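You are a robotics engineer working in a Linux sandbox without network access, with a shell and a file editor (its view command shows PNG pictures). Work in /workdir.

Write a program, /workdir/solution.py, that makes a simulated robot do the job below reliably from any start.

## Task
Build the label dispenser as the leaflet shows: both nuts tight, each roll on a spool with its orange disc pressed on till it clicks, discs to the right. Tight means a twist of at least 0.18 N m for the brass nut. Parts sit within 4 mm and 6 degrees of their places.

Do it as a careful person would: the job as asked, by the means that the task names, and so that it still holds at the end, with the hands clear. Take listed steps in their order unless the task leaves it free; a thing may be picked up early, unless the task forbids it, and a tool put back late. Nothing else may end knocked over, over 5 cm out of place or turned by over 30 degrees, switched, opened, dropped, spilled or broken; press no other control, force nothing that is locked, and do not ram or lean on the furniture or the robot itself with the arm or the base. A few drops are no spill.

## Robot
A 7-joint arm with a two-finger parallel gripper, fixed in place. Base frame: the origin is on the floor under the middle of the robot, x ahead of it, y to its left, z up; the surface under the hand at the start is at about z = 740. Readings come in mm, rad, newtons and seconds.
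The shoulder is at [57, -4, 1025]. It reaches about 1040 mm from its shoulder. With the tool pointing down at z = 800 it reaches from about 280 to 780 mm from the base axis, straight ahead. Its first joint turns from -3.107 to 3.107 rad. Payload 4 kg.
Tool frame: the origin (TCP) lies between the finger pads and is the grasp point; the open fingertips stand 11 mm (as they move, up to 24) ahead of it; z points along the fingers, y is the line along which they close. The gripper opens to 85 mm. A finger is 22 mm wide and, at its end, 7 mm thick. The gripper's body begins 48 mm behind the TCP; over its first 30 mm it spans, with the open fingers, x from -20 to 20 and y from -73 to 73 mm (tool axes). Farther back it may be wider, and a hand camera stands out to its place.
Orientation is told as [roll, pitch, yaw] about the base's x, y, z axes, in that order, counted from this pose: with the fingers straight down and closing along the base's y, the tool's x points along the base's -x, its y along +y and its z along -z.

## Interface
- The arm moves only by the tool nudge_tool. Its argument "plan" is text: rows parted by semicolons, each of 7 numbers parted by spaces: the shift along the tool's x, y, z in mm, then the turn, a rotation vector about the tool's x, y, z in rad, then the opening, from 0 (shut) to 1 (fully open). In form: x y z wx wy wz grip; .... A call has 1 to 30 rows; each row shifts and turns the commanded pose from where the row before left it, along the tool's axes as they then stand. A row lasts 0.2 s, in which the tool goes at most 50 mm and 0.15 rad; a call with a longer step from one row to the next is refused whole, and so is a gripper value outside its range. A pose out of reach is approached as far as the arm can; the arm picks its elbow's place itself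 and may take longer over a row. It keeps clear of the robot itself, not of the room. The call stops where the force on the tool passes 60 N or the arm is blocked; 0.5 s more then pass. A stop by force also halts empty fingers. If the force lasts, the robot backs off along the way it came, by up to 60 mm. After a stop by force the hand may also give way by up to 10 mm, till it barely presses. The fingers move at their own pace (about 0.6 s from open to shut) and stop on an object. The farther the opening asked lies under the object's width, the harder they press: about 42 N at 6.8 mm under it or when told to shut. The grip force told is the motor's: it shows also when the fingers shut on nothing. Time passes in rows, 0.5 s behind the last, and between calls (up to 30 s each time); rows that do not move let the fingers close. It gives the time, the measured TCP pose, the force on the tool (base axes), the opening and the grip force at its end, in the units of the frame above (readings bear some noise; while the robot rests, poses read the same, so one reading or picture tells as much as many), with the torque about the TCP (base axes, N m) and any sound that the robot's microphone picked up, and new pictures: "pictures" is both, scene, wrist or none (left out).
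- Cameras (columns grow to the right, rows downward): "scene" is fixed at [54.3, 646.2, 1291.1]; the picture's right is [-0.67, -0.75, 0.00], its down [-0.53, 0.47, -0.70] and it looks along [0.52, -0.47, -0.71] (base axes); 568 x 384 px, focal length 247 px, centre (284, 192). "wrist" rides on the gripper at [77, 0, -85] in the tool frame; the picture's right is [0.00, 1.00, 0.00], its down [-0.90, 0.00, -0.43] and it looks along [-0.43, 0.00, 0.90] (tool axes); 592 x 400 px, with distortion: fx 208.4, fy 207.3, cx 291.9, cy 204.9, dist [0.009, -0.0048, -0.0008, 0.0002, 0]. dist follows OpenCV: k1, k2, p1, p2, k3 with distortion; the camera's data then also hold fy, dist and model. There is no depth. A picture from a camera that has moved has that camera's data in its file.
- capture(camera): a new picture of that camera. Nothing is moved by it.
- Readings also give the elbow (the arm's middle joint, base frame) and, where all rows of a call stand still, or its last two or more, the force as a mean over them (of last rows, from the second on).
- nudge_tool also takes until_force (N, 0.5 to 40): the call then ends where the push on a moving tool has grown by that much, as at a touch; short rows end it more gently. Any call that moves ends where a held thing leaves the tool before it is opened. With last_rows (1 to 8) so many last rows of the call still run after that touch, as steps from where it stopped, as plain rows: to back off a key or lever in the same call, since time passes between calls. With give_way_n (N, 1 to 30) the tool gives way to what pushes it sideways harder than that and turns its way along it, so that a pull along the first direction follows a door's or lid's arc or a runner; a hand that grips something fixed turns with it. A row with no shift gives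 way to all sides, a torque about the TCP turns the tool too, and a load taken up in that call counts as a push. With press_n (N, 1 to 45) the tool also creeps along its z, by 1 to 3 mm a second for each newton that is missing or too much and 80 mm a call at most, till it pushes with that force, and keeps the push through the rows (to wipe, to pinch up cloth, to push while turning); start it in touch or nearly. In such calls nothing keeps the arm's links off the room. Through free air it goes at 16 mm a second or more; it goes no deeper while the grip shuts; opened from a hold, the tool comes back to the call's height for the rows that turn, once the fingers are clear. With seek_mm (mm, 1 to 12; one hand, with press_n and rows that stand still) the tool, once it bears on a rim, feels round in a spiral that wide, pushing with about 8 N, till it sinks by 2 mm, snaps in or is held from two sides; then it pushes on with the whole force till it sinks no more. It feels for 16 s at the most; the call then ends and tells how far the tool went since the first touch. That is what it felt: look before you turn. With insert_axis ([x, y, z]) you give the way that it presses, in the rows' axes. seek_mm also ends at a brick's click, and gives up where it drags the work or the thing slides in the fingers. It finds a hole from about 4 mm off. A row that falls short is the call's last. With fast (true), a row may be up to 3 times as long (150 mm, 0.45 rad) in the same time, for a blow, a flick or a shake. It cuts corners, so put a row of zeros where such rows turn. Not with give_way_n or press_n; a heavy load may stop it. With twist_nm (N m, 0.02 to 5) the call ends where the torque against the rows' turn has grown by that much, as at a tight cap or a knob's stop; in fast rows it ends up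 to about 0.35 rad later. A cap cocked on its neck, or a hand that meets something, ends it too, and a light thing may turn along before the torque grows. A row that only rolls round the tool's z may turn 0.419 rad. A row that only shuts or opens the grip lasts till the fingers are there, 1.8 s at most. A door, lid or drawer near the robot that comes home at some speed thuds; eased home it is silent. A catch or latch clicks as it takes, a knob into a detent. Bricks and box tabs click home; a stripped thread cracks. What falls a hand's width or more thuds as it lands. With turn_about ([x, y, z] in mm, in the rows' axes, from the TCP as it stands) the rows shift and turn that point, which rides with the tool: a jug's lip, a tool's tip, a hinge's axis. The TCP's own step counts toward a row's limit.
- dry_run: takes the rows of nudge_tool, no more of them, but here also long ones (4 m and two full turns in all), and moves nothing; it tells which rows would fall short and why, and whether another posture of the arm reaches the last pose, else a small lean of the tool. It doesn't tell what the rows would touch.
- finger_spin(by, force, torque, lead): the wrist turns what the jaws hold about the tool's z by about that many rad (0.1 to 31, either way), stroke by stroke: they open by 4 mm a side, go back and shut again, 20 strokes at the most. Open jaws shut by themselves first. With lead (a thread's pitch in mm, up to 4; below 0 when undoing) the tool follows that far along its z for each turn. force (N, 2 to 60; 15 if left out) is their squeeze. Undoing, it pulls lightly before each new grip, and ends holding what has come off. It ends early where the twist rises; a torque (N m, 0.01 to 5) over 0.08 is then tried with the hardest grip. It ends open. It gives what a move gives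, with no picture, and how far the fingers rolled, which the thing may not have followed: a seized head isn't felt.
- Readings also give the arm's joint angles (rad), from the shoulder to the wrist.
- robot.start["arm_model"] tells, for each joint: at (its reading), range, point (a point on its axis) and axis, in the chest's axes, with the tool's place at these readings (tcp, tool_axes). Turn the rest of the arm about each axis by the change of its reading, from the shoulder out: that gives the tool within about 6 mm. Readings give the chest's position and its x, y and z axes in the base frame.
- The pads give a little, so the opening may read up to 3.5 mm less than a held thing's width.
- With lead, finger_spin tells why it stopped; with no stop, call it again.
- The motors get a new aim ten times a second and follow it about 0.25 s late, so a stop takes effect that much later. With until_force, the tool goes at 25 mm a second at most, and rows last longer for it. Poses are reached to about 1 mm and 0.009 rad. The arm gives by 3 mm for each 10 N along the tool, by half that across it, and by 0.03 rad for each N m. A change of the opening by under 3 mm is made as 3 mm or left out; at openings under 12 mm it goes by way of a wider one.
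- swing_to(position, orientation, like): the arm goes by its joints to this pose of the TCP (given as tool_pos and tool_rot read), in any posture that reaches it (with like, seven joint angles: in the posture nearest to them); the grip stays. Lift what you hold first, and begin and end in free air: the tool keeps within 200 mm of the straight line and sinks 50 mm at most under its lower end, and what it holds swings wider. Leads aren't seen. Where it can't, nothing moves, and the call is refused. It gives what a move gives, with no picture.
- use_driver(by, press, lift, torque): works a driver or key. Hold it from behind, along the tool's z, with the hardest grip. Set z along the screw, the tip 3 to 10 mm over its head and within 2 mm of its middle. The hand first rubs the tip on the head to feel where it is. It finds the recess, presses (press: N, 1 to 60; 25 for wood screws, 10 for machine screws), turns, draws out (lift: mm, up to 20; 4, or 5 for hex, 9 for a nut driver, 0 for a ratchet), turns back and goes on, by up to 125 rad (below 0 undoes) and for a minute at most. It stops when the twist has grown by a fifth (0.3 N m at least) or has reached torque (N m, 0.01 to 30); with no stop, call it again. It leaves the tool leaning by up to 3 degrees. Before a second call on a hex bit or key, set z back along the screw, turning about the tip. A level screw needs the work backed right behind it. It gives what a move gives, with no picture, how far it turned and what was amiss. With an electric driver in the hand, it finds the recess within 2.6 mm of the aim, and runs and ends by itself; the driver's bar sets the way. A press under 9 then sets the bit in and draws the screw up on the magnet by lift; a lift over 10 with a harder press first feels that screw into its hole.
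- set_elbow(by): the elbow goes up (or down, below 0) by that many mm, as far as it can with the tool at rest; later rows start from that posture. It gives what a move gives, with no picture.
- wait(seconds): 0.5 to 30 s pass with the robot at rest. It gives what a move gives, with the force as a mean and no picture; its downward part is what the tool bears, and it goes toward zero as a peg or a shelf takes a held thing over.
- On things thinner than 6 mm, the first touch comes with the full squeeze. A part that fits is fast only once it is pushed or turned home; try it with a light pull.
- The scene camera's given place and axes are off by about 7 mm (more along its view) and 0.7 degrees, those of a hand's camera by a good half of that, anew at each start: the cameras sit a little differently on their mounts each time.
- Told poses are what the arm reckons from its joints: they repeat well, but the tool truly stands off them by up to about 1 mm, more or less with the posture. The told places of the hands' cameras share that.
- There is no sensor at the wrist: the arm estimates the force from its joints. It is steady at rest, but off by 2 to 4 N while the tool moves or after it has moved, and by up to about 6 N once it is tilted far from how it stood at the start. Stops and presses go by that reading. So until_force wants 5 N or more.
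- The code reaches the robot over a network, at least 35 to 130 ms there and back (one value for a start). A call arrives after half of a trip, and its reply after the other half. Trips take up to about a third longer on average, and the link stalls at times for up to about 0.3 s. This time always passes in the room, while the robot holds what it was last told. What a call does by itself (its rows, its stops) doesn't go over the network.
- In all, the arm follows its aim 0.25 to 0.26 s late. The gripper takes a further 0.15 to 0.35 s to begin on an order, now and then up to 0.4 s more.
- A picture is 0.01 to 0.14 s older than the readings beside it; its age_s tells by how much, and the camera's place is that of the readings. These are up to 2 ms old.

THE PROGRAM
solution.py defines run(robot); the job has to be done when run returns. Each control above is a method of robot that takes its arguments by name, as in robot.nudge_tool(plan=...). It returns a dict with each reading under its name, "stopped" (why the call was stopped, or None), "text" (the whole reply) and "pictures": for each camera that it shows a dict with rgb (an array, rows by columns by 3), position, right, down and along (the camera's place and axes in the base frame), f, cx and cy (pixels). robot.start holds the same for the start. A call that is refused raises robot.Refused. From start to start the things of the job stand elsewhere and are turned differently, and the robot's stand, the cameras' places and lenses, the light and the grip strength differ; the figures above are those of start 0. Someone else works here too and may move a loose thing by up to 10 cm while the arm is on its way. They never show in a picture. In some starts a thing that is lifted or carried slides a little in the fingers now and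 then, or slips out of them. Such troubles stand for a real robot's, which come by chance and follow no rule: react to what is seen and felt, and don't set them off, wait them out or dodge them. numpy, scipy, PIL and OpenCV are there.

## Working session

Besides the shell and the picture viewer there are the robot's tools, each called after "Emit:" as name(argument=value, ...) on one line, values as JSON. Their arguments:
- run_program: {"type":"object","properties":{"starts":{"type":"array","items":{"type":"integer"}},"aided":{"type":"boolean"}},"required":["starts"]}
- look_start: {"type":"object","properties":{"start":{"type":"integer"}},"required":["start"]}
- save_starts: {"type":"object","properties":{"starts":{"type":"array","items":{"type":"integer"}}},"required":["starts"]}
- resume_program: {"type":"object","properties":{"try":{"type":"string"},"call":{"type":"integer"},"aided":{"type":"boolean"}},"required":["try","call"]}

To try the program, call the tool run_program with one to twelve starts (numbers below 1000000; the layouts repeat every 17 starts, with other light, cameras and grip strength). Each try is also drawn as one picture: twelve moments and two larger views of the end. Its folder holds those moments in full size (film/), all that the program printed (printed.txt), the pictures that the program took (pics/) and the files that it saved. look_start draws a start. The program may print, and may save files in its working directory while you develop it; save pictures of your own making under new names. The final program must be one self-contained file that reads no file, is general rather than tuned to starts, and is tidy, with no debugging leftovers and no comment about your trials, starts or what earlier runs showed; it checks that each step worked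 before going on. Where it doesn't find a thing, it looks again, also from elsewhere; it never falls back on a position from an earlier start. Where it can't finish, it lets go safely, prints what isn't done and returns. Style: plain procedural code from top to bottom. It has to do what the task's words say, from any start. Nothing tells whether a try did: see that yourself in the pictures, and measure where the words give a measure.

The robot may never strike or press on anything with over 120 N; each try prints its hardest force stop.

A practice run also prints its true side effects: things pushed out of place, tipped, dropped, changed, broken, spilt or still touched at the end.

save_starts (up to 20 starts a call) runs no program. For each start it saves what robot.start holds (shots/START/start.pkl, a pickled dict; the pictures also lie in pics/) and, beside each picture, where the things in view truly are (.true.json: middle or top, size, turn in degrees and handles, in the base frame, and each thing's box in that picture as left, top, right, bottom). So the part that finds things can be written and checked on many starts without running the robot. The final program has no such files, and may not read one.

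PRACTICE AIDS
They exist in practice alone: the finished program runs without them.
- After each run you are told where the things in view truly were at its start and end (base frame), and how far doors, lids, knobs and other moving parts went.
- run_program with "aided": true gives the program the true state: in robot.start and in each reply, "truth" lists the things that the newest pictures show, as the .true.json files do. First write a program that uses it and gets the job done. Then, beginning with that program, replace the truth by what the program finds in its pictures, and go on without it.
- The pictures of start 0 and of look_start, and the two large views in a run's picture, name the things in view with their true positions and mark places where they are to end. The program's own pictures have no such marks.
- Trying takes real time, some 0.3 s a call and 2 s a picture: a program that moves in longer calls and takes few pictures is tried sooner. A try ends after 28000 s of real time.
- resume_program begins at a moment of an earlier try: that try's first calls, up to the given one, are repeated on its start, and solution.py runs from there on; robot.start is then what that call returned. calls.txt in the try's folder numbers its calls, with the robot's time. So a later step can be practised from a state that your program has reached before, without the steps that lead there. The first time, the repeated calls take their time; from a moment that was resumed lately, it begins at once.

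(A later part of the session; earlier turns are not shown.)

```bash
cd /workdir; cat src/c_vision.py src/d_search.py
```

```text
# ---------------------------------------------------------------- pictures

GAMMA = 2.2


def fingertip(width):
    """How far the fingertips stand ahead of the TCP at an opening."""
    return 24 - 13 * (max(width - 5, 0) / 80) ** 2.3


def hand_boxes(width):
    """The hand as boxes (low corner, high corner) in the tool frame: fingers first."""
    half, tip = width / 2, fingertip(width)
    boxes = []
    for side in (-1, 1):
        for x, y0, y1, z0, z1 in ((11, half, half + 7.5, tip - 9, tip), (11, half, half + 14, tip - 38, tip - 9),
                                  (19, half + 2, half + 27, tip - 55, tip - 34),
                                  (19, half, 52 + half / 2, -95, tip - 55)):
            boxes.append(((-x, min(side * y0, side * y1), z0), (x, max(side * y0, side * y1), z1)))
    return boxes + [((-20, -40, -80), (20, 40, -48)), ((-56, -40, -135), (40, 40, -80)),
                    ((40, -22, -135), (100, 22, -82)), ((-45, -48, -200), (84, 48, -135)),
                    ((-48, -48, -350), (48, 48, -200))]


def corners(low, high):
    return np.array([(x, y, z) for x in (low[0], high[0]) for y in (low[1], high[1]) for z in (low[2], high[2])])


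def told_pose(picture):
    T = pose(picture["position"])
    u, _, vt = np.linalg.svd(np.stack([picture["right"], picture["down"], picture["along"]], 1))
    T[:3, :3] = u @ vt
    return T


def make_view(picture, width=None):
    """A picture made ready for fitting; width is the opening, for the hand's camera."""
    view = dict(picture, told=told_pose(picture), on_hand=width is not None)
    view["light"] = cv2.GaussianBlur((picture["rgb"].astype(np.float32) + 10) ** GAMMA, (0, 0), 0.6)
    view["log"] = np.log(view["light"]) / GAMMA
    free = np.zeros(picture["rgb"].shape[:2], np.float32)
    free[3:-3, 3:-3] = 1
    if view["on_hand"]:
        view["tool"] = view["told"] @ inv(S["eye"])
        for box in hand_boxes(width)[:9]:
            hull = cv2.convexHull(np.int32(project(view, apply(view["tool"], corners(*box)))))
            cv2.fillConvexPoly(free, hull, 0)
        free = cv2.erode(free, np.ones((5, 5), np.uint8))
    view["free"] = free
    return view


def camera(view):
    return view["told"] @ S["mount"] if view["on_hand"] else view["told"]


def project(view, points, lens=None):
    p = apply(inv(camera(view) if lens is None else lens), points)
    depth = np.maximum(p[..., 2], 0.4 * np.hypot(p[..., 0], p[..., 1]) + 1e-6)
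    x, y = p[..., 0] / depth, p[..., 1] / depth
    k1, k2, p1, p2, _ = view.get("dist", np.zeros(5))
    r2 = x * x + y * y
    grow = 1 + k1 * r2 + k2 * r2 * r2
    column = view["f"] * (x * grow + 2 * p1 * x * y + p2 * (r2 + 2 * x * x)) + view["cx"] - 0.5
    row = view.get("fy", view["f"]) * (y * grow + p1 * (r2 + 2 * y * y) + 2 * p2 * x * y) + view["cy"] - 0.5
    return np.stack([column, row], -1)


def sample(image, pixels):
    flat = pixels.astype(np.float32).reshape(len(pixels), -1, 2)
    values = cv2.remap(image, flat[..., 0], flat[..., 1], cv2.INTER_LINEAR, borderMode=cv2.BORDER_REPLICATE)
    return values.reshape(pixels.shape[:-1] + image.shape[2:])


# ---------------------------------------------------------------- fitting a shape to pictures

def placed(model, T):
    return [(name, T @ local) for name, local in model]


def scan(view, model, T, reach, others):
    """The model's visible edge points, and the picture's edge strength across each, in half pixels."""
    edges = outline(placed(model, T), camera(view)[:3, 3], others)
    if len(edges):
        edges = edges[sample(view["free"], project(view, edges[:, :3])) > 0.9]
    if len(edges) < 4:
        return None
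    at = project(view, edges[:, :3])
    along = project(view, edges[:, :3] + 0.2 * edges[:, 3:]) - at
    along /= np.linalg.norm(along, axis=1, keepdims=True) + 1e-9
    normal = along[:, ::-1] * (1, -1)
    steps = np.arange(-2 * reach - 2, 2 * reach + 3) / 2
    across = at[:, None] + steps[:, None] * normal[:, None]
    strip = sample(view["light"], across[:, :, None] + np.array([-1.5, 0, 1.5])[:, None] * along[:, None, None])
    askew, strip = ((strip[:, 2:-2, 2] - strip[:, 2:-2, 0]) ** 2).mean(2) / 9, strip.mean(2)
    slope = np.sqrt(((strip[:, 2:] - strip[:, :-2]) ** 2).mean(2))
    before, slope, after = slope[:, :-2], slope[:, 1:-1], slope[:, 2:]
    contrast = slope / (GAMMA * strip[:, 2:-2].mean(2)) * sample(view["free"], across[:, 2:-2])
    peak = (slope >= before) & (slope > after) & (contrast > 0.4 * cv2.dilate(contrast, np.ones((1, 11), np.uint8)))
    strength = peak * np.clip(contrast - 0.016, 0, None) / (contrast + 0.02) / (1 + (5 * askew / (slope ** 2 + 1e-6)) ** 2)
    offset = steps[2:-2] + 0.25 * (after - before) / np.maximum(2 * slope - before - after, 1e-6)
    return dict(view=view, points=apply(inv(T), edges[:, :3]), at=at, normal=normal, strength=strength, offset=offset)


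def nudged(T, frame, by):
    return frame @ pose(by[:3], by[3:]) @ inv(frame) @ T


def misfit(scans, T, mount=None):
    """How far, in pixels, the scanned points lie from where they were scanned when the model is at T."""
    return np.concatenate([((project(s["view"], apply(T, s["points"]), None if mount is None else s["view"]["told"] @ mount)
                             - s["at"]) * s["normal"]).sum(1) for s in scans])


def nearest_edges(scans, near):
    strength, offset = (np.vstack([s[key] for s in scans]) for key in ("strength", "offset"))
    best = (strength * np.exp(-0.5 * (offset / near) ** 2)).argmax(1)
    rows = np.arange(len(best))
    return offset[rows, best], strength[rows, best]


def solve(residual, count, weight, scale):
    """Robust least squares; the unknowns are in units of their expected spread."""
    r = residual(np.zeros(count))
    J = np.stack([(residual(0.01 * e) - r) / 0.01 for e in np.eye(count)], 1)
    x = np.zeros(count)
    for soft in (4, 2, 1, 1, 1, 1):
        w = weight / (1 + ((r + J @ x) / (scale * soft)) ** 2) ** 2
        x = -np.linalg.solve(J.T @ (J * w[:, None]) + np.eye(count), J.T @ (w * r))
    return x


def fit(views, model, T, spread, frame=None, others=(), reach=10):
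    """Moves the model from T onto the pictures' edges. spread says how far it may shift along and turn
    about the axes of frame. Gives the pose and the share of its outline that was seen there."""
    frame = pose(T[:3, 3]) if frame is None else frame
    spread = np.array(spread, float)
    ways = np.diag(spread)[spread > 0]
    dice = np.random.default_rng(0)
    for stage, span in enumerate((reach, 3, 2, 2)):
        scans = [s for s in (scan(view, model, T, span, others) for view in views) if s]
        if not scans:
            return T, 0.0
        if stage == 3 or not len(ways):
            offset, strength = nearest_edges(scans, 0.8)
            return T, float(((abs(offset) < 0.9) & (strength > 0.15)).sum() / (len(offset) + 4))
        if stage == 0:
            J = np.stack([misfit(scans, nudged(T, frame, 0.01 * way)) / 0.01 for way in ways])
            strength = np.vstack([s["strength"] for s in scans]).astype(np.float32)
            keep = dice.permutation(len(strength))[:400]
            tries = dice.uniform(-1, 1, (3000, len(ways)))
            for blur in (1.5, 1.2, 0.9, 0.7, 0.6):
                bell = np.exp(-0.5 * (np.arange(-8, 9) / 2 / blur) ** 2).astype(np.float32)
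                worth = np.max([b * np.roll(np.pad(strength[keep], ((0, 0), (9, 9))), k - 8, 1)
                                for k, b in enumerate(bell)], 0)
                index = np.clip(np.round(2 * tries @ J[:, keep]).astype(int) + 2 * span + 9, 0, worth.shape[1] - 1)
                score = worth[np.arange(len(keep)), index].mean(1) - 0.015 * (tries ** 2).mean(1)
                best = tries[np.argsort(-score)[:40]]
                jitter = 0.5 * blur * np.linalg.cholesky(inv(J @ J.T / J.shape[1] + 9 * np.eye(len(ways))))
                tries = np.vstack([best, np.repeat(best, 30, 0) + dice.normal(size=(1200, len(ways))) @ jitter.T])
            T = nudged(T, frame, best[0] @ ways)
        else:
            offset, strength = nearest_edges(scans, span / 2.5)
            step = solve(lambda x: misfit(scans, nudged(T, frame, x @ ways)) - offset, len(ways), strength, 0.7)
            T = nudged(T, frame, step @ ways)


# ---------------------------------------------------------------- searching a picture for a part

def single(name):
    return [(name, np.eye(4))]


BASE = [("base", np.eye(4)), ("slots", np.eye(4))] + [("stud", pose((x, STUD_Y, 0))) for x in (-STUD_X, STUD_X)]
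ROD = [("rod", pose(turn=np.pi / 2 * Y))]
RACK = [("rest", pose((x, 0, 0))) for x in (-75, 75)]
UNIT = [("spool", np.eye(4)), ("roll", pose(ROLL_SEAT * Z)), ("disc", pose(DISC_SEAT * Z))]

# Colours as ranges of (red less green, red and green less blue, brightness less the picture's median), in logs.
GREY = ((-0.15, 0.12), (-0.17, 0.2), (-0.3, 1.6))
BLACK = ((-0.17, 0.12), (-0.2, 0.17), (-3.0, -0.2))
WOOD = ((0.1, 0.38), (0.17, 0.62), (-1.0, 0.6))
ORANGE = ((0.38, 0.9), (0.42, 1.5), (-0.8, 0.7))
LABELS = {"red": ((0.52, 1.2), (0.25, 0.72), (-0.8, 0.6)), "yellow": ((0.0, 0.35), (0.65, 1.7), (-0.7, 0.7)),
          "blue": ((-0.8, -0.12), (-1.1, -0.33), (-0.6, 0.7))}

# Per kind: its model, its colours, and the angle after which it looks the same again (0: round).
# A unit is a spool with its roll and disc.
KINDS = {
    "base": (BASE, [((-0.3, -0.02), (-0.45, -0.08), (-1.2, 0.4))], 2 * np.pi),
    "plate": (single("plate"), [GREY], 2 * np.pi),
    "bar": (single("bar"), [GREY], np.pi),
    "nut": (single("nut"), [((0.0, 0.35), (0.45, 1.6), (-1.1, 1.1))], 0),
    "rubber rod": (ROD, [BLACK], np.pi),
    "steel rod": (ROD, [GREY], np.pi),
    "rack": (RACK, [WOOD], np.pi),
    "holder": (single("holder"), [WOOD], np.pi),
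    "spool": (single("spool"), [BLACK], 0),
    "disc": (single("disc"), [ORANGE], 0),
    **{name + " roll": (single("roll"), [colour], 0) for name, colour in LABELS.items()},
    **{name + " unit": (UNIT, [colour, ORANGE], 0) for name, colour in LABELS.items()},
}


def sort_of(kind):
    return kind.split()[-1]


def likeness(view, kind):
    """Per pixel, how well the picture has a colour of the kind, from 0 to 1."""
    if kind not in view:
        red, green, blue = np.moveaxis(cv2.GaussianBlur(view["log"], (0, 0), 0.8), 2, 0)
        bright = (red + green + blue) / 3
        values = (red - green, (red + green) / 2 - blue, bright - np.median(bright[view["free"] > 0]))
        view[kind] = view["free"] * np.max([np.prod([np.clip(1 + np.minimum(value - low, high - value) / 0.12, 0, 1)
                                                     for value, (low, high) in zip(values, colour)], 0)
                                            for colour in KINDS[kind][1]], 0)
    return view[kind]


def colour_share(views, kind, T, others=()):
    """How much of the part's top has its colour."""
    model = KINDS[kind][0]
    tops, good, seen = top_points(placed(model, T)), 0, 1
    for view in views:
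        pixels = project(view, tops)
        shown = ~hidden(tops, camera(view)[:3, 3], [*placed(model, T), *others])
        good += sample(likeness(view, kind), pixels) @ shown
        seen += sample(view["free"], pixels) @ shown
    return float(good / seen)


def search(view, kind, lying, middle, half, count):
    """(score, pose) for the likeliest poses of a kind of part within half of middle. lying is its pose at the origin;
    it is tried at every place and yaw."""
    model, _, period = KINDS[kind]
    cell = 2.0 if view["on_hand"] else 4.0
    edges = outline(placed(model, lying), (0, 0, 1300.0))
    edges = edges[np.random.default_rng(0).permutation(len(edges))[:110]]
    tops = top_points(placed(model, lying))[:20]
    radius = np.hypot(edges[:, 0], edges[:, 1]).max()
    yaws = np.arange(0, period + 0.01 if abs(lying[2, 2]) > 0.999 else 2 * np.pi, cell * max(0.025, 1.8 / radius))
    margin = int(radius / cell) + 2
    size = 2 * int(half / cell) + 1
    axis = (np.arange(size + 2 * margin) - margin - size // 2) * cell
    x, y = np.meshgrid(middle[0] + axis, middle[1] + axis)
    layers = {}
    for height in {round(z / 5) * 5 for z in np.r_[edges[:, 2], tops[:, 2]]}:
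        pixels = project(view, np.stack([x, y, height + 0 * x], -1))
        image = sample(view["log"], pixels)
        dx, dy = (cv2.Sobel(image, -1, *order, scale=1 / 8) for order in ((1, 0), (0, 1)))
        a, b = (dx * dx - dy * dy).mean(2), (2 * dx * dy).mean(2)
        power = np.hypot(a, b) + 1e-9
        gain = sample(view["free"], pixels) / (power + 0.03 * np.sqrt(power) + 0.0003)
        layers[height] = (cv2.GaussianBlur(a * gain, (0, 0), 0.8), cv2.GaussianBlur(b * gain, (0, 0), 0.8),
                          sample(likeness(view, kind), pixels))

    def window(point, which):
        column, row = np.round(point[:2] / cell).astype(int) + margin
        return layers[round(point[2] / 5) * 5][which][row:row + size, column:column + size]

    best, best_yaw = np.zeros((size, size), np.float32), np.zeros((size, size))
    for yaw in yaws:
        spin = pose(turn=yaw * Z)
        score = np.zeros((size, size), np.float32)
        for point, twice in zip(apply(spin, edges[:, :3]), 2 * (np.arctan2(edges[:, 4], edges[:, 3]) + yaw)):
            cv2.scaleAdd(window(point, 0), -np.cos(twice), score, score)
            cv2.scaleAdd(window(point, 1), -np.sin(twice), score, score)
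        score *= 0.15 + sum(window(point, 2) for point in apply(spin, tops)) / len(tops)
        best_yaw[score > best] = yaw
        best = np.maximum(best, score)
    found = []
    while len(found) < count and best.max() > 0:
        row, column = np.unravel_index(best.argmax(), best.shape)
        T = pose((x[0, column + margin], y[row + margin, 0], 0), best_yaw[row, column] * Z)
        found.append((best.max() / len(edges), T @ lying))
        covered = (apply(T, edges[:, :3])[:, :2] - middle[:2]) / cell + size // 2
        cv2.fillConvexPoly(best, cv2.convexHull(np.int32(covered)), 0)
        cv2.circle(best, (int(column), int(row)), int(12 / cell), 0, -1)
    return found
```

```bash
cd /workdir; cat src/e_motion.py src/f_find.py
```

```text
# ---------------------------------------------------------------- moving the arm

OPEN = 85.0
OVERHEAD = TABLE + 95           # above all the job's parts
CLEARANCE = 24.0                # kept under a part that is carried
WRIST = 310.0                   # from the wrist's middle joint to the TCP
NEAREST, FARTHEST = 262.0, 710.0  # the wrist's useful distances from the shoulder


class Trouble(Exception):
    """A step did not work; it may be tried again."""


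class Unfinished(Exception):
    """The job cannot be finished."""


def note(reply):
    S["reply"], S["width"] = reply, reply["gripper_width"]
    S["tool"] = pose(reply["tool_pos"], Rotation.from_euler("xyz", reply["tool_rot"]).as_rotvec()) @ pose(turn=np.pi * Y)
    S["aim"] = S["tool"]
    S["clicked"] |= "snap" in reply["text"] or "click" in reply["text"]
    return reply


def hand(place, azimuth, lean=(0, 0, 0)):
    """The tool pointing down with its camera toward azimuth, then turned by lean."""
    return pose(place, lean) @ pose(turn=azimuth * Z) @ pose(turn=np.pi * X)


def lean_and_azimuth(T):
    lean = between(-Z, T[:3, 2])
    return lean, heading(apply(pose(turn=-lean), T[:3, 0]))


def arm_to(T):
    """From the shoulder to the wrist, with the tool at T."""
    return T[:3, 3] - WRIST * T[:3, 2] - S["shoulder"]


def outward(place):
    return heading(place - S["shoulder"])


def turned_about(T, pivot, turn):
    return pose(pivot, turn) @ pose(-np.array(pivot)) @ T


def within_reach(T, pivot):
    """T, leant about pivot as little as it takes for the arm to get there."""
    for _ in range(120):
        arm = arm_to(T)
        if norm(arm) <= FARTHEST:
            break
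        T = turned_about(T, pivot, 0.01 * np.cross(level(heading(arm)), Z))
    return T


def glide(start, goal, stride=45.0, roll=None):
    """Poses for a straight move that begins and ends softly."""
    (lean0, azimuth0), (lean1, azimuth1) = lean_and_azimuth(start), lean_and_azimuth(goal)
    roll = wrap(azimuth1 - azimuth0) if roll is None else roll
    length = max(norm(goal[:3, 3] - start[:3, 3]) / stride, np.hypot(norm(lean1 - lean0), roll) / 0.13)
    steps = np.ones(int(np.ceil(length)) + 1 if length > 0.3 else 1)
    steps[[0, -1]] = 0.5
    return [hand(start[:3, 3] + k * (goal[:3, 3] - start[:3, 3]), azimuth0 + k * roll, lean0 + k * (lean1 - lean0))
            for k in np.cumsum(steps) / steps.sum()]


def nudge(poses, opening=None, **options):
    """Takes the tool through the poses, with one opening or one for each. Tells whether nothing stopped it."""
    openings = np.clip(np.broadcast_to(S["opening"] if opening is None else opening, len(poses)), 0, OPEN)
    S["opening"] = float(openings[-1])
    queue = list(zip(poses, openings))
    while queue:
        rows, at = [], S["aim"]
        while queue and len(rows) < 30:
            step = inv(at) @ queue[0][0]
            step = np.r_[step[:3, 3], turn_of(step)]
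            count = np.ceil(max(norm(step[:3]) / 49, norm(step[3:]) / 0.148, 1))
            rows.append(" ".join(f"{v:.4f}" for v in (*step / count, queue[0][1] / OPEN)))
            at = at @ pose(step[:3] / count, step[3:] / count)
            if count == 1:
                queue.pop(0)
        reply = note(S["robot"].nudge_tool(plan="; ".join(rows), **options))
        parted = "left the tool" in reply["text"]
        if S["held"] and S["opening"] == 0 and (parted or S["width"] < S["gripped width"] - 5):
            part, S["held"] = S["held"], None
            part["T"] = S["tool"] @ S["in hand"]
            log('DROP', part['kind'], xyz(part['T']))
            raise Trouble(f"the {part['kind']} slipped out of the fingers")
        if reply["stopped"] or "stopped in row" in reply["text"]:
            return parted
        miss = inv(at) @ S["tool"]
        if S["opening"] == 0 and not S["held"]:     # what the fingers grip may pull the arm off its aim
            S["aim"] = at
        elif norm(miss[:3, 3]) < 1.2:               # the arm scatters about its aim: follow only the mean
            S["aim"] = at @ pose(0.3 * miss[:3, 3], 0.5 * turn_of(miss))
    return True


def apart(a, b):
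    """How far two poses are apart, with a turn counted at 100 mm."""
    return max(norm(a[:3, 3] - b[:3, 3]), 100 * norm(turn_of(inv(a) @ b)))


def off(T):
    return apart(T, S["aim"])


def move(T, opening=None, within=15.0):
    """A straight move through free air, corrected until the tool is that near to T."""
    for _ in range(4):
        if not nudge(glide(S["aim"], T), opening) or norm(S["reply"]["force"]) > 15:
            raise Trouble("the arm was stopped on its way")
        if off(T) < within:
            return
    if off(T) > within + 2:
        raise Trouble("the arm does not reach its aim")


def set_fingers(opening):
    nudge([S["aim"]], opening)


def cells(points):
    """Where points lie in the maps, which have 5 mm cells."""
    return tuple(np.clip(np.int32(points[:, 1::-1] / 5 + 260), 0, 519).T)


def overhead(T):
    """T, raised till the empty hand passes over everything."""
    lowest = min(apply(T, corners(*box))[:, 2].min() for box in hand_boxes(S["opening"]))
    return shifted(T, max(OVERHEAD - lowest, 0) * Z)


def carrying_height(T, close):
    """The height at which the hand at T and its load pass over what lies near them, or else close by them."""
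    points = apply(T, S["load"])
    return T[2, 3] + (S["close relief" if close else "relief"][cells(points)] + CLEARANCE - points[:, 2]).max()


def in_range(T):
    """T, shifted toward or from the robot as far as the arm needs."""
    arm = arm_to(T)
    flat = norm(arm[:2])
    allowed = np.clip(flat, *np.sqrt(np.maximum(np.array([NEAREST, FARTHEST + 8]) ** 2 - arm[2] ** 2, 0)))
    return shifted(T, (allowed - flat) * level(heading(arm)))


def low_way(start, goal, roll, bow):
    """Poses for carrying from over start to over goal, bowed to the side, each just clear of what lies near."""
    span = goal[:3, 3] - start[:3, 3]
    poses = [start, *glide(start, goal, 30 / (1 + 2 * abs(bow) / (norm(span) + 30)), roll)]
    sideways = bow * np.sin(np.linspace(0, np.pi, len(poses)))
    poses = [in_range(shifted(T, by * level(heading(span) + np.pi / 2))) for T, by in zip(poses, sideways)]
    needs = np.array([carrying_height(T, min(norm((T - end)[:2, 3]) for end in (start, goal)) < 25) for T in poses])
    needs[[0, -1]] = np.maximum(needs[[0, -1]], (start[2, 3], goal[2, 3]))
    index = np.arange(len(poses))
    heights = (needs - 25 * np.maximum(abs(index[:, None] - index) - 1, 0)).max(1)
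    return [shifted(T, (z - T[2, 3]) * Z) for T, z in zip(poses, heights)]


def hazard(poses):
    """A way is the worse for a load the longer and higher it is, and the more it leaves the known table."""
    places = np.array([T[:3, 3] for T in poses])
    lengths = np.linalg.norm(np.gradient(places[:, :2], axis=0), axis=1)
    return (places[:, 2] - TABLE + 5 * S["table"][cells(places)]) @ lengths


def lift_elbow():
    arm, upper = arm_to(S["tool"]), np.array(S["reply"]["elbow"]) - S["shoulder"]
    if abs(upper @ level(heading(arm) + np.pi / 2)) > 70:
        note(S["robot"].set_elbow(by=200))


def travel(goal, opening=None):
    """Up, across and down to goal, rolling the way that the last joint allows."""
    start = S["aim"]
    roll = wrap(lean_and_azimuth(goal)[1] - lean_and_azimuth(start)[1])
    now = lean_and_azimuth(start)[1] - heading(arm_to(start))
    joint = S["reply"]["joint angles"][6]
    then = joint + wrap(now - joint) + roll - wrap(heading(arm_to(goal)) - heading(arm_to(start)))
    if abs(then) > np.pi:
        roll -= 2 * np.pi * np.sign(then)
    if S["held"]:
        across = min((low_way(start, goal, roll, bow) for bow in (0, -50, 50, -100, 100, -150, 150, -200, 200)), key=hazard)
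    else:
        across = [overhead(T) for T in (start, *glide(overhead(start), overhead(goal), 40.0, roll))]
    above = [shifted(T, (over[2, 3] - T[2, 3]) * Z) for T, over in ((start, across[0]), (goal, across[-1]))]
    if not nudge([in_range(T) for T in glide(start, above[0], 25.0) + across[1:]], opening):
        raise Trouble("the arm was stopped on its way")
    lift_elbow()
    if off(above[1]) > 15:
        move(in_range(above[1]))
    if off(goal) > 5:
        move(goal)


def lower(T, beyond=0.0, step=2.5, force=6):
    """Sinks slowly to T and a little beyond, stopping at a touch. Gives the height left above T."""
    nudge(glide(S["aim"], shifted(T, -beyond * Z), step), until_force=force)
    return S["tool"][2, 3] - T[2, 3]


def rise(by, opening=None):
    move(shifted(S["aim"], by * Z), opening, within=25)


def look():
    return make_view(S["robot"].capture(camera="wrist")["pictures"]["wrist"], S["width"])


def viewpoint(place, height, azimuth):
    """A pose for looking down on a place of the table."""
    place = np.array([place[0], place[1], TABLE])
    return in_range(within_reach(hand(place + height * Z, azimuth), place))


def unwind():
    """Swings the arm, high up and near the robot, into its plain posture: elbow up, no joint near its end."""
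    azimuth = outward(S["tool"][:3, 3])
    place = S["shoulder"] + 400 * level(azimuth) + 30 * Z
    raised = shifted(S["aim"], (place[2] - S["aim"][2, 3]) * Z)
    nudge(glide(S["aim"], raised) + glide(raised, pose(place - raised[:3, 3]) @ raised))
    note(S["robot"].swing_to(position=place.tolist(), orientation=[0, 0, wrap(azimuth + np.pi)],
                             like=[azimuth, 0.3, 0, 1.4, 0, 1.4, 0]))


def look_from(T):
    joints = S["reply"]["joint angles"]
    if joints[5] < 0 or max(np.abs(joints)) > 3.0:
        unwind()
    travel(T, OPEN)
    return look()


# ---------------------------------------------------------------- the base and the camera's mount

def base_in(view, middle, half):
    """The base's pose in a picture, its back away from the robot, or None."""
    for _, T in search(view, "base", pose(TABLE * Z), middle, half, 3):
        if T[:3, 1] @ (T[:3, 3] - S["shoulder"]) < 0:
            T = T @ pose(turn=np.pi * Z)
        T, quality = fit([view], BASE, T, (8, 8, 6, 0.015, 0.015, 0.04))
        if quality > 0.4 and colour_share([view], "base", T) > 0.4:
            return T
    return None


def calibrate(views, T):
    """Finds how the camera sits on the hand from views of the base. Gives the base's pose."""
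    spread = np.array([5, 5, 5, 0.02, 0.02, 0.02, 10, 10, 0.05])

    def changed(x):
        by = x * spread
        return nudged(T, pose(T[:3, 3]), (by[6], by[7], 0, 0, 0, by[8])), S["mount"] @ pose(by[:3], by[3:6])

    whole = [view for view in views if sees(view, T[:3, 3], 130)]
    each = [fit([view], BASE, T, (12, 12, 8, 0.02, 0.02, 0.03), reach=18) for view in whole]
    scans = [scan(view, BASE, own, 2, ()) for view, (own, quality) in zip(whole, each) if quality > 0.35]
    if len(scans) < 2:
        raise Trouble("the base is not seen well enough")
    for near in (4.0, 3.0, 2.5, 1.5, 1.0, 1.0):
        offset, strength = nearest_edges(scans, near)
        T, S["mount"] = changed(solve(lambda x: misfit(scans, *changed(x)) - offset, 9, strength, near / 2))
        scans = [s for s in (scan(view, BASE, T, 5, ()) for view in views) if s]
    return T


# ---------------------------------------------------------------- finding the loose parts

def sees(view, place, within=260):
    """Whether a place lies in the open, and that near to the spot the camera looks at."""
    return norm((place - aim_of(view))[:2]) < within and sample(view["free"], project(view, [place]))[0] > 0.9


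def aim_of(view):
    eye, along = view["told"][:3, 3], view["told"][:3, 2] - 0.15 * view["told"][:3, 1]
    return eye + along * (TABLE - eye[2]) / min(along[2], -0.3)


def pieces_of(part):
    return placed(KINDS[part["kind"]][0], part["T"])


def around(place, but=None, within=260):
    """The pieces of the known parts near a place."""
    return [piece for part in S["parts"] if part is not but and part is not S["held"] and not part["lost"]
            for piece in pieces_of(part) if norm(piece[1][:3, 3] - place) < within]


def judge(views, kind, T, others, play=4.0, reach=5):
    """Fits a part that rests on something. Gives its pose and a score for its outline and colour."""
    model, _, period = KINDS[kind]
    if kind == "spool":
        T, quality = fit(views, model, T, (play, play, 5, 0.33, 0.33, 0), pose(apply(T, 12 * Z)), others, 14)
        T, quality = fit(views, model, T, (2, 2, 2, 0.06, 0.06, 0), pose(apply(T, 12 * Z)), others, 4)
    else:
        spin = 0.01 * play if period or T[2, 2] < 0.9 else 0
        T, quality = fit(views, model, T, (play, play, 0, 0, 0, spin), others=others, reach=reach)
    return T, quality * colour_share(views, kind, T, others)


def overlap(kind, T, others, depth):
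    """The share of a part's surface that would lie more than depth inside one of the other pieces."""
    skin = features(placed(KINDS[kind][0], T), "skin")
    deep = skin[:, :3] - depth * skin[:, 3:]
    return max([inside(name, apply(inv(at), deep)).mean() for name, at in others], default=0)


def clashes(kind, T, others):
    return overlap(kind, T, others, 2.5) > 0.04


def candidates(views, kind, count, but=None, middle=None, half=230, older=()):
    """(score, pose) for the free places where the views show something like the part as it is laid out, best first.
    The older views help to judge them."""
    lying = pose((TABLE + {"rod": 17, "spool": 4}.get(sort_of(kind), 0)) * Z)
    found, tried = [], []
    for view in views:
        for _, T in search(view, kind, lying, aim_of(view) if middle is None else middle, half, count + 2):
            near = [v for v in (*views, *older) if v is view or sees(v, T[:3, 3])]
            others = around(T[:3, 3], but)
            if any(abs(inv(old) @ T - np.eye(4)).max() < 2 and old[:3, 0] @ T[:3, 0] > 0.99 for old in tried):
                continue
            tried.append(T)
            if colour_share(near, kind, T, others) > 0.4 and not clashes(kind, T, others):
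                found.append(judge(near, kind, T, others)[::-1])
    return sorted(found, key=lambda entry: -entry[0])


def add_part(kind, T, on=None):
    S["parts"].append(dict(kind=kind, T=T, on=on, lost=False, strayed=False, fixed=kind in ("base", "holder", "rack")))
    return S["parts"][-1]


def forget(*gone):
    S["parts"] = [part for part in S["parts"] if not any(part is other for other in gone)]


def parts(kind):
    return [part for part in S["parts"] if part["kind"] == kind]


def find_steel_rod(views):
    """The bright rod is faint, so it is first sought on the rack, beside the rubber rod."""
    for rubber in parts("rubber rod"):
        tries = []
        for side in (-1, 1):
            T = rubber["T"] @ pose(44 * side * Y)
            rack = rubber["T"] @ pose((0, 22 * side, -17))
            near = [view for view in views if sees(view, T[:3, 3])]
            tries.append((colour_share(near, "rack", rack, pieces_of(rubber) + placed(ROD, T)), T, rack, near))
        share, T, rack, near = max(tries, key=lambda entry: entry[0])
        if share > 0.5:
            add_part("rack", rack)
            T, score = judge(near, "steel rod", T, around(T[:3, 3]), 3.0)
            if score > 0.2:
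                add_part("steel rod", T)


SURE = 0.4
WANTED = {"red roll": 1, "yellow roll": 1, "blue roll": 1, "disc": 3, "nut": 2, "spool": 3, "holder": 1,
          "plate": 4, "bar": 1, "rubber rod": 1, "steel rod": 1}


def missing():
    return [kind for kind, count in WANTED.items() if len(parts(kind)) < count]


def take_stock(views, older=()):
    """Adds the missing parts that the views show to the known parts."""
    for kind in missing():
        if kind == "steel rod" and not parts("rack"):
            find_steel_rod([*views, *older])
        if kind in missing():
            for score, T in candidates(views, kind, WANTED[kind], older=older):
                if kind in missing() and score > SURE and not clashes(kind, T, around(T[:3, 3])):
                    add_part(kind, T)
                    log('found', kind, xyz(T), round(score, 2))


# ---------------------------------------------------------------- finding a part that has fallen or been moved

# The turns from upright in which a part may come to rest, on the table or leaning on other parts.
RESTS = {"plate": np.outer((0, 0.5, -0.5, 1.05, -1.05, 1.57, -1.57), Y),
         "bar": (0 * Y, 0.12 * Y, 0.25 * Y, 0.8 * X, 1.57 * X), "rod": np.outer((0, 0.12, 0.25), Y),
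         "nut": np.outer((0, 0.7, 1.57, 2.4, 3.14), Y), "roll": np.outer((0, 0.7, 1.57), Y),
         "disc": np.outer((0, 0.35, 0.7, 1.3, 2.6, 3.14), Y), "spool": np.outer((0.3, 0.9, 1.57, 2.0), Y),
         "unit": np.outer((0.3, 1.2, 1.57, 1.95, 2.85), Y)}


def points_of(kind, T):
    return features(placed(KINDS[kind][0], T), "edges")[:, :3]


def middle_of(kind, T):
    points = points_of(kind, np.eye(4))
    return apply(T, (points.min(0) + points.max(0)) / 2)


def borne(kind, T, others):
    """Whether a part at T lies on the table or on one of the other pieces."""
    lowest = points_of(kind, T)[:, 2].min() - TABLE
    return -4 < lowest < 12 or lowest > 0 and any(overlap(kind, shifted(T, -by * Z), others, 0) for by in (5, 10, 15))


def guesses(view, kind, middle, half, lifts):
    """(score, pose) for the ways in which the view suggests that a part lies, that far above the table."""
    found = []
    for turn in RESTS[sort_of(kind)]:
        lying = pose(turn=turn)
        lying[:3, 3] = *-middle_of(kind, lying)[:2], TABLE - points_of(kind, lying)[:, 2].min()
        for lift in lifts:
            for score, T in search(view, kind, shifted(lying, lift * Z), middle, half, 3):
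                others = around(T[:3, 3])
                if borne(kind, T, others) and not clashes(kind, shifted(T, 6 * Z), others):
                    found.append((score, T))
    return found


def settle(views, kind, T):
    """Fits a part that may lie anyhow. Gives a score for its outline and colour, and its pose."""
    x, y, z = np.ptp(points_of(kind, np.eye(4)), axis=0)
    turns = np.minimum(0.3, 22 / np.hypot((y, x, x), (z, z, y))) * (sort_of(kind) != "rod", 1, KINDS[kind][2] > 0)
    others = around(T[:3, 3])
    for share, reach in ((1, 12), (0.4, 5)):
        frame = pose(middle_of(kind, T), turn_of(T))
        T, quality = fit(views, KINDS[kind][0], T, share * np.r_[7, 7, 7, turns], frame, others, reach)
    if clashes(kind, T, others) or not borne(kind, T, others):
        return 0.0, T
    return quality * colour_share(views, kind, T, others), T


def best_of(found, count):
    return sorted(found, key=lambda entry: -entry[0])[:count]


def alike_poses(a, b, kind, within):
    """Whether two poses of a part put its outline in the same place."""
    points, period = points_of(kind, np.eye(4)), KINDS[kind][2]
    if period == 0:
        points = points * Z
    return any(np.linalg.norm(apply(a, points) - apply(b @ pose(turn=turn * Z), points), axis=1).max() < within
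               for turn in (0, period))


def tilt_of(T):
    return float(np.arccos(np.clip(T[2, 2], -1, 1)))
```

```bash
cd /workdir; cat src/g_grips.py; cat src/y_start.py src/z_run.py
```

```text
# ---------------------------------------------------------------- room for the hand

def distance_from(shapes):
    """A map of how far each cell lies from the nearest of some sets of points, each filled out to its hull."""
    outside = np.ones((520, 520), np.uint8)
    for points in shapes:
        cv2.fillConvexPoly(outside, cv2.convexHull(np.int32(points[:, :2] / 5 + 260)), 0)
    return 5 * cv2.distanceTransform(outside, cv2.DIST_L2, 5)


def map_ground():
    """Notes the table that the job's parts are laid out on, and the ground between them and the robot.
    Whatever else stands on the table stands beyond that ground."""
    shapes = [points_of(part["kind"], part["T"]) for part in S["parts"]]
    S["table"] = distance_from([np.vstack(shapes)])
    S["ground"] = distance_from([np.vstack([points, S["shoulder"]]) for points in shapes])


def surface(pieces):
    return np.vstack([features(pieces, which)[:, :3] for which in ("edges", "skin")])


def map_relief():
    """Notes how high things stand near each cell, and the points of the hand and of what it holds."""
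    top = np.float32(TABLE + np.clip(2.5 * (S["ground"] - 45), 0, 80))
    points = surface(around(S["tool"][:3, 3], within=2000))
    np.maximum.at(top, cells(points), points[:, 2])
    S["relief"] = cv2.dilate(top, cv2.getStructuringElement(cv2.MORPH_ELLIPSE, (9, 9)))
    S["close relief"] = cv2.dilate(top, np.ones((3, 3), np.uint8))
    grids = [np.meshgrid(*(np.linspace(a, b, int(abs(b - a) / 25) + 2) for a, b in zip(*box))) for box in hand_boxes(S["width"])]
    S["load"] = np.vstack([np.stack(grid, -1).reshape(-1, 3) for grid in grids] + [points_of(S["held"]["kind"], S["in hand"])])


def arm_strain(T):
    """How near the arm comes to its limits with the tool at T and the elbow up."""
    arm = arm_to(T)
    reach = norm(arm)
    if not NEAREST <= reach <= FARTHEST + 1:
        return np.inf
    side = level(heading(arm) + np.pi / 2)
    forearm = apply(pose(turn=np.arccos((reach ** 2 + 314 ** 2 - 421 ** 2) / (2 * 314 * reach)) * side), arm / reach)
    bend = np.arccos(np.clip(forearm @ T[:3, 2], -1, 1))
    swivel = np.arctan2(T[:3, 2] @ side, T[:3, 2] @ np.cross(side, forearm))
    lean, azimuth = lean_and_azimuth(T)
    roll = abs(wrap(azimuth - heading(arm)))
    return (1.5 * norm(lean) + 0.3 * roll + 20 * max(roll - 2.2, 0) + 40 * max(bend - 1.8, 0) + 5 * max(0.35 - bend, 0)
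            + 6 * max(abs(swivel) - 1.9, 0) + 0.02 * max(reach - 680, 0))


def obstacle_points(place, but):
    points = surface(around(place, but, 2000))
    points = points[(np.linalg.norm(points - place, axis=1) < 230) & (points[:, 2] > TABLE + 3)]
    return points[np.unique(np.int32(points // 4), axis=0, return_index=True)[1]]


def lowest_tip(T, width):
    return min(apply(T, corners(*box))[:, 2].min() for box in hand_boxes(width)[:8:4])


def gap_to(T, opening, points):
    """The least gap between the points and the hand at T."""
    local, gaps = np.float32(apply(inv(T), points)), [20.0]
    for index, (low, high) in enumerate(np.float32(hand_boxes(opening))):
        outside = np.maximum(low - local, local - high)
        outside = outside[outside.max(1) < 20]
        if len(outside):
            gap = np.linalg.norm(np.maximum(outside, 0), axis=1) + np.minimum(outside.max(1), 0)
            gaps.append(gap.min() - (3 if index >= 8 else 0))
    return min(gaps)


def way_up(T):
    """The steepest way up along the faces of the fingers, for each mm of height."""
    up = Z - T[2, 1] * T[:3, 1]
    return up / max(up[2], 0.5)


def room(T, opening, points):
    """The least gap that the hand has to the points and the table as it is lowered to T."""
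    heights = np.array([apply(T, corners(*box))[:, 2].min() - TABLE for box in hand_boxes(opening)])
    points = points[points[:, 2] > TABLE + heights.min() - 12]
    return min(gap_to(T, opening, np.vstack([points - rise * way_up(T) for rise in (0, 15, 35)])),
               heights[8:].min() - 3, heights.min() if heights.min() < -1 else 20)


def exposure(T):
    """How far the hand reaches out over unknown ground, low down."""
    tips = np.vstack([apply(T, corners(*box)) for box in hand_boxes(40)[3:]])
    return max(0, (S["ground"][cells(tips)] - 0.4 * (tips[:, 2] - TABLE)).max())


CRAMPED = 25            # the cost from which on the hand would touch something


def easiest(tools, opening, points, pivot, extra=0):
    """(cost, index) of the easiest of the tool poses. The hand may lean about the pivot to get there."""
    leant = [within_reach(T, pivot) for T in tools]
    costs = np.add(extra, [arm_strain(L) + 40 * norm(turn_of(inv(T) @ L)) + 0.08 * exposure(L)
                           + 8 * sum(apart(L, failed) < 25 for failed in S["failed"]) for T, L in zip(tools, leant)])
    best = (np.inf, 0)
    for index in np.argsort(costs):
        if costs[index] < best[0]:
            gap = room(leant[index], opening, points)
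            best = min(best, (costs[index] + (12 * np.exp(-gap / 3) if gap > 0 else CRAMPED - 3 * gap), index))
    return best


# ---------------------------------------------------------------- choosing a grip

ROUND = np.arange(0, 2 * np.pi, np.pi / 24)

# Per kind: the width between the fingers, the room they get beside it, the spot that they grip (toward the camera,
# up) and the lowest they may reach in the part's frame, the camera's azimuths, and the hand's tilts in degrees.
GRIPS = {
    "plate": (14.0, 9, (0, 44), 29, (np.pi / 2, -np.pi / 2), (0, 10, 18, 26, 34, 42, 50)),
    "bar": (20.0, 10, (10, 8), 1.8, (0, np.pi), (20,)),
    "nut": (29.4, 10, (0, 9.5), 3, ROUND, (0, 7, 14, 20)),
    "rod": (10.0, 10, (4, 0), -7.5, (0, np.pi), (14, 22)),
    "spool": (24.4, 12, (0, 28), 15, ROUND, (0, 12, 24, 36, 46)),
    "roll": (51.6, 11, (0, 27), 13, ROUND, (0, 12, 22, 32, 42, 50)),
    "disc": (57.0, 10, (0, 15), 5.5, ROUND, (0, 8, 16, 24)),
    "unit": (51.6, 15, (0, 28.5), 13.5, ROUND, (58, 62, 66)),
    "press": (16.0, 0, (11, 17), 17, ROUND, (6, 14, 22, 30)),
}

# Per kind, the ways to pinch a part that has fallen: the width, the middle, and the lines to close along.
ACROSS = [level(angle) for angle in ROUND[:24:2]]
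PINCHES = {
    "plate": [(14.0, (0, 0, 35), [X]), (64.5, (0, 9.8, 42), [(0, 0.985, -0.174)])],
    "bar": [(20.0, (0, 0, 6), [Y]), (11.7, (0, 0, 6), [Z])],
    "nut": [(29.4, (0, 0, 9.5), ACROSS), (14.8, (0, 0, 7.4), [Z])],
    "spool": [(24.4, (0, 0, 29), ACROSS)],
    "roll": [(51.6, (0, 0, 20), ACROSS), (40.1, (0, 0, 20), [Z])],
    "disc": [(57.0, (0, 0, 15.2), ACROSS)],
}


def grips(sort):
    """Tool poses in the part's frame, in sets that the part's symmetry makes alike."""
    width, _, (out, up), low, azimuths, tilts = GRIPS[sort]
    for tilt in np.radians(tilts):
        depth = (up - low - 11 * np.sin(tilt)) / np.cos(tilt)
        alike = [hand(out * level(a) + up * Z, a) @ pose(turn=tilt * Y) @ pose((depth - fingertip(width)) * Z) for a in azimuths]
        if sort == "rod":
            alike = [pose(turn=roll * X) @ G for G in alike for roll in (0, -0.12, 0.12, -0.24, 0.24)]
        yield from [[G] for G in alike] if sort == "plate" else [alike]
        if sort == "unit":
            yield [pose(66 * Z, np.pi * X) @ G for G in alike]


def choose_grip(part, aim):
    """The best way to take the part from where it is to aim."""
    width, spare = GRIPS[sort_of(part["kind"])][:2]
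    here, there = obstacle_points(part["T"][:3, 3], part), obstacle_points(aim[:3, 3], part)
    best = dict(cost=np.inf)
    for alike in grips(sort_of(part["kind"])):
        cost, index = easiest([part["T"] @ G for G in alike], width + spare, here, part["T"][:3, 3])
        if cost < best["cost"]:
            cost += easiest([aim @ G for G in alike], width + 4, there, aim[:3, 3])[0]
            if cost < best["cost"]:
                best = dict(cost=cost, width=width, opening=width + spare, pose=alike[index], alike=alike)
    return best


def standing(kind, in_hand):
    """The pose at the origin in which a held part is set down, with the hand tilted so as to bring it as near upright
    as the table allows. A plate that would still topple is laid flat."""
    points, boxes, found = points_of(kind, np.eye(4)), np.array([corners(*box) for box in hand_boxes(50)]), []
    middle = middle_of(kind, np.eye(4))
    for turn in np.radians([*np.outer(range(-55, 76, 5), Y), 40 * X, -40 * X]):
        T = hand((0, 0, 0), 0) @ pose(turn=turn) @ in_hand
        if abs(T[1, 2]) < 0.3:
            T = pose(turn=between(T[:3, 2], T[:3, 2] * (1, 0, 1))) @ T
        T[:3, 3] -= *apply(T, middle)[:2], apply(T, points)[:, 2].min()
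        lows = apply(T @ inv(in_hand), boxes)[..., 2].min(1)
        found.append((lows.min() < -5 or lows[8:].min() < 6, 0.01 * norm(turn), T))
    T = min(found, key=lambda entry: (entry[0], entry[1] + max(tilt_of(entry[2]), 0.1)))[2]
    if kind == "plate" and tilt_of(T) > 0.2:
        T = min(found, key=lambda entry: (entry[0], apply(entry[2], middle)[2]))[2]
    return T


def choose_pinch(part):
    """The best way to take a fallen part so as to stand it up."""
    own = surface(pieces_of(part))
    points = np.vstack([obstacle_points(part["T"][:3, 3], part), own])
    best = dict(cost=np.inf)
    for width, middle, lines in PINCHES[sort_of(part["kind"])]:
        middle, tools, extra = apply(part["T"], middle), [], []
        for closing in np.vstack([lines, np.negative(lines)]) @ part["T"][:3, :3].T:
            square = hand(middle, heading(closing) + np.pi / 2, between(level(heading(closing)), closing))
            for tilt in np.radians(range(-45, 56, 10)) if abs(closing[2]) < 0.5 else ():
                T = square @ pose(turn=tilt * Y)
                left = tilt_of(standing(part["kind"], inv(T @ pose((6 - fingertip(width)) * Z)) @ part["T"]))
                for side, bite in itertools.product((0, -5, 5, -9, 9), (11, 7, 4, 1.5)):
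                    tool = T @ pose((side, 0, bite - fingertip(width)))
                    if lowest_tip(tool, width) > TABLE - 1 and gap_to(tool, width + 3, own[::3]) > 0:
                        tools.append(tool)
                        extra.append(3 * left + 8 * (left > 0.2) + 12 * (left > 1.65) + 0.05 * side ** 2 + 8 / bite)
        for opening in (width + 14, width + 8) if tools else ():
            cost, index = easiest(tools, opening, points, middle, extra)
            if cost < best["cost"]:
                best = dict(cost=cost, width=width, opening=opening, pose=inv(part["T"]) @ tools[index])
    return best


def free_spot():
    """A pose for the held part on a free spot of the table. A plate may also stand on the base, across the slots."""
    kind, B = S["held"]["kind"], S["base"]["T"]
    rest, taken = standing(kind, S["in hand"]), surface(around(S["tool"][:3, 3], within=2000))

    def on_base(places):
        return (abs(apply(inv(B), places)) < (150, 80, 19)).all(-1)

    free = np.uint8(np.maximum(S["table"], S["ground"]) < 20)
    free[cells(taken[~on_base(taken)] if kind == "plate" else taken)] = 0
    free = 5 * cv2.distanceTransform(cv2.erode(free, np.ones((3, 3), np.uint8)), cv2.DIST_L2, 5)
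    spots = np.array([(x, y, TABLE) for x in range(-990, 1000, 20) for y in range(-990, 1000, 20)])
    points, found = points_of(kind, rest), []
    for spot in spots[free[cells(spots)] > 10]:
        turns = [pose(spot + 18 * on_base(spot) * Z, yaw * Z) for yaw in ROUND[::2]]
        costs = [0.006 * norm(spot - S["tool"][:3, 3]) + 40 * np.exp(-free[cells(apply(T, points))].min() / 12)
                 + CRAMPED * (on_base(spot) and abs((T @ rest)[:3, 1] @ B[:3, 1]) > 0.9) for T in turns]
        found.append((-min(costs), spot, costs, [T @ rest for T in turns]))
    rated = []
    for _, spot, costs, homes in best_of(found, 60):
        cost, index = easiest([shifted(T, 8 * Z) @ inv(S["in hand"]) for T in homes], S["width"] + 12,
                              obstacle_points(spot, None), spot, costs)
        rated.append((-cost, homes[index]))
    log('free spot', round(-best_of(rated, 1)[0][0], 1), xyz(best_of(rated, 1)[0][1]), 'tilt', round(np.degrees(tilt_of(rest))))
    return best_of(rated, 1)[0][1]


# ---------------------------------------------------------------- the job

def begin(robot):
    S.update(robot=robot, mount=np.eye(4), opening=OPEN, held=None, busy=None, clicked=False, tight=False, failed=[])
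    note(robot.start)
    joints = robot.start["arm_model"]["point"]
    S["shoulder"] = np.array(robot.start["chest position"]) + (*joints[0][:2], joints[1][2])
    S["eye"] = inv(S["tool"]) @ told_pose(robot.start["pictures"]["wrist"])


def find_base():
    """The base's rough pose, from the fixed camera or else from the hand's."""
    B = base_in(make_view(S["robot"].start["pictures"]["scene"]), (400, 100), 800)
    for azimuth in (0, 0.6, 1.2, -0.6, -1.2):
        if B is None:
            view = look_from(viewpoint(S["shoulder"] + 400 * level(azimuth), 280, azimuth))
            B = base_in(view, aim_of(view), 320)
    if B is None:
        raise Unfinished("the base is nowhere to be seen")
    return B


def survey():
    """Finds the base, sets up the hand's camera on it, and takes stock of the parts around it."""
    S["parts"] = []
    B = find_base()
    views = look_over(B, STATIONS)
    B = base_in(views[0], B[:3, 3], 120)
    if B is None:
        raise Trouble("the base is not where it seemed to be")
    S["base"] = add_part("base", calibrate(views, pose((*B[:2, 3], TABLE), heading(B[:3, 0]) * Z)))
    log('mount', S['mount'][:3, 3], np.degrees(turn_of(S['mount'])), 'base', xyz(S['base']['T']))
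    take_stock(views)
    for station in MORE_STATIONS:
        if missing():
            log('missing', missing())
            views += look_over(S["base"]["T"], [station])
            take_stock(views[-1:], views[:-1])
    if missing():
        raise Trouble("not in sight: " + ", ".join(missing()))
    S["holder"] = parts("holder")[0]
    map_ground()


def fit_plates():
    for x in SLOTS[::-1]:
        fit_part("plate", S["base"], pose((x, 0, SLOT_FLOOR)), 10, 2.5)


def fit_bar():
    fit_part("bar", S["base"], pose((0, STUD_Y, BAR_SEAT)), 23, 7)
    for plate in parts("plate"):
        plate["fixed"] = True


def fit_nuts():
    """The first nut stops short of the bar, which would tip up at its other end; then both are tightened in turn."""
    first = fit_part("nut", S["base"], pose((-STUD_X, STUD_Y, NUT_START)), 4, 2.2)
    run_down(first)
    parts("bar")[0]["fixed"] = True
    second = fit_part("nut", S["base"], pose((STUD_X, STUD_Y, NUT_START)), 4, 2.2)
    if not S["tight"]:
        for nut in (second, first, second):
            tighten(nut)
        for nut in (second, first):
            check_down(nut)
        S["tight"] = True


def fit_rods():
    for kind, y in (("rubber rod", RUBBER_NOTCH), ("steel rod", STEEL_NOTCH)):
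        fit_part(kind, S["base"], pose((0, y, 34.7)), 14, 7)


def fit_roll(colour, x):
    if not parts(colour + " unit"):
        load_spool(colour)
    fit_part(colour + " unit", S["base"], pose((x - 32.5, PIN_NOTCH, 54), np.pi / 2 * Y), 16, 8)
    parts("rubber rod")[0]["fixed"] = True


def check_all():
    inspect()
    for part in S["parts"]:
        if part["on"] is None and not part["fixed"]:
            raise Trouble(f"the {part['kind']} has left its place")


# A step that is done already does nothing, so after a mishap they are all gone through again.
STEPS = [("the side plates", fit_plates), ("the locking bar", fit_bar), ("the nuts", fit_nuts), ("the rods", fit_rods),
         ("the red roll", fit_roll, "red", -69), ("the yellow roll", fit_roll, "yellow", 0),
         ("the blue roll", fit_roll, "blue", 69), ("the last check", check_all)]
MISHAPS = 14            # so many are borne before the job is given up


def run(robot):
    begin(robot)
    done = 0
    for _ in range(MISHAPS):
        try:
            if "ground" in S:
                inspect()
            else:
                survey()
            for done, (name, step, *details) in enumerate(STEPS):
                step(*details)
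                log('DONE', name)
            print("The dispenser is built.")
            return
        except Trouble as trouble:
            print(f"Trying again: {trouble}.")
            log('TROUBLE', trouble)
        except (Unfinished, robot.Refused) as reason:
            print(f"Giving up: {reason}.")
            log('STOPPED', reason)
            break
        finally:
            free_hand()
    print("Not done: " + ", ".join(step[0] for step in STEPS[done:]) + ".")
```

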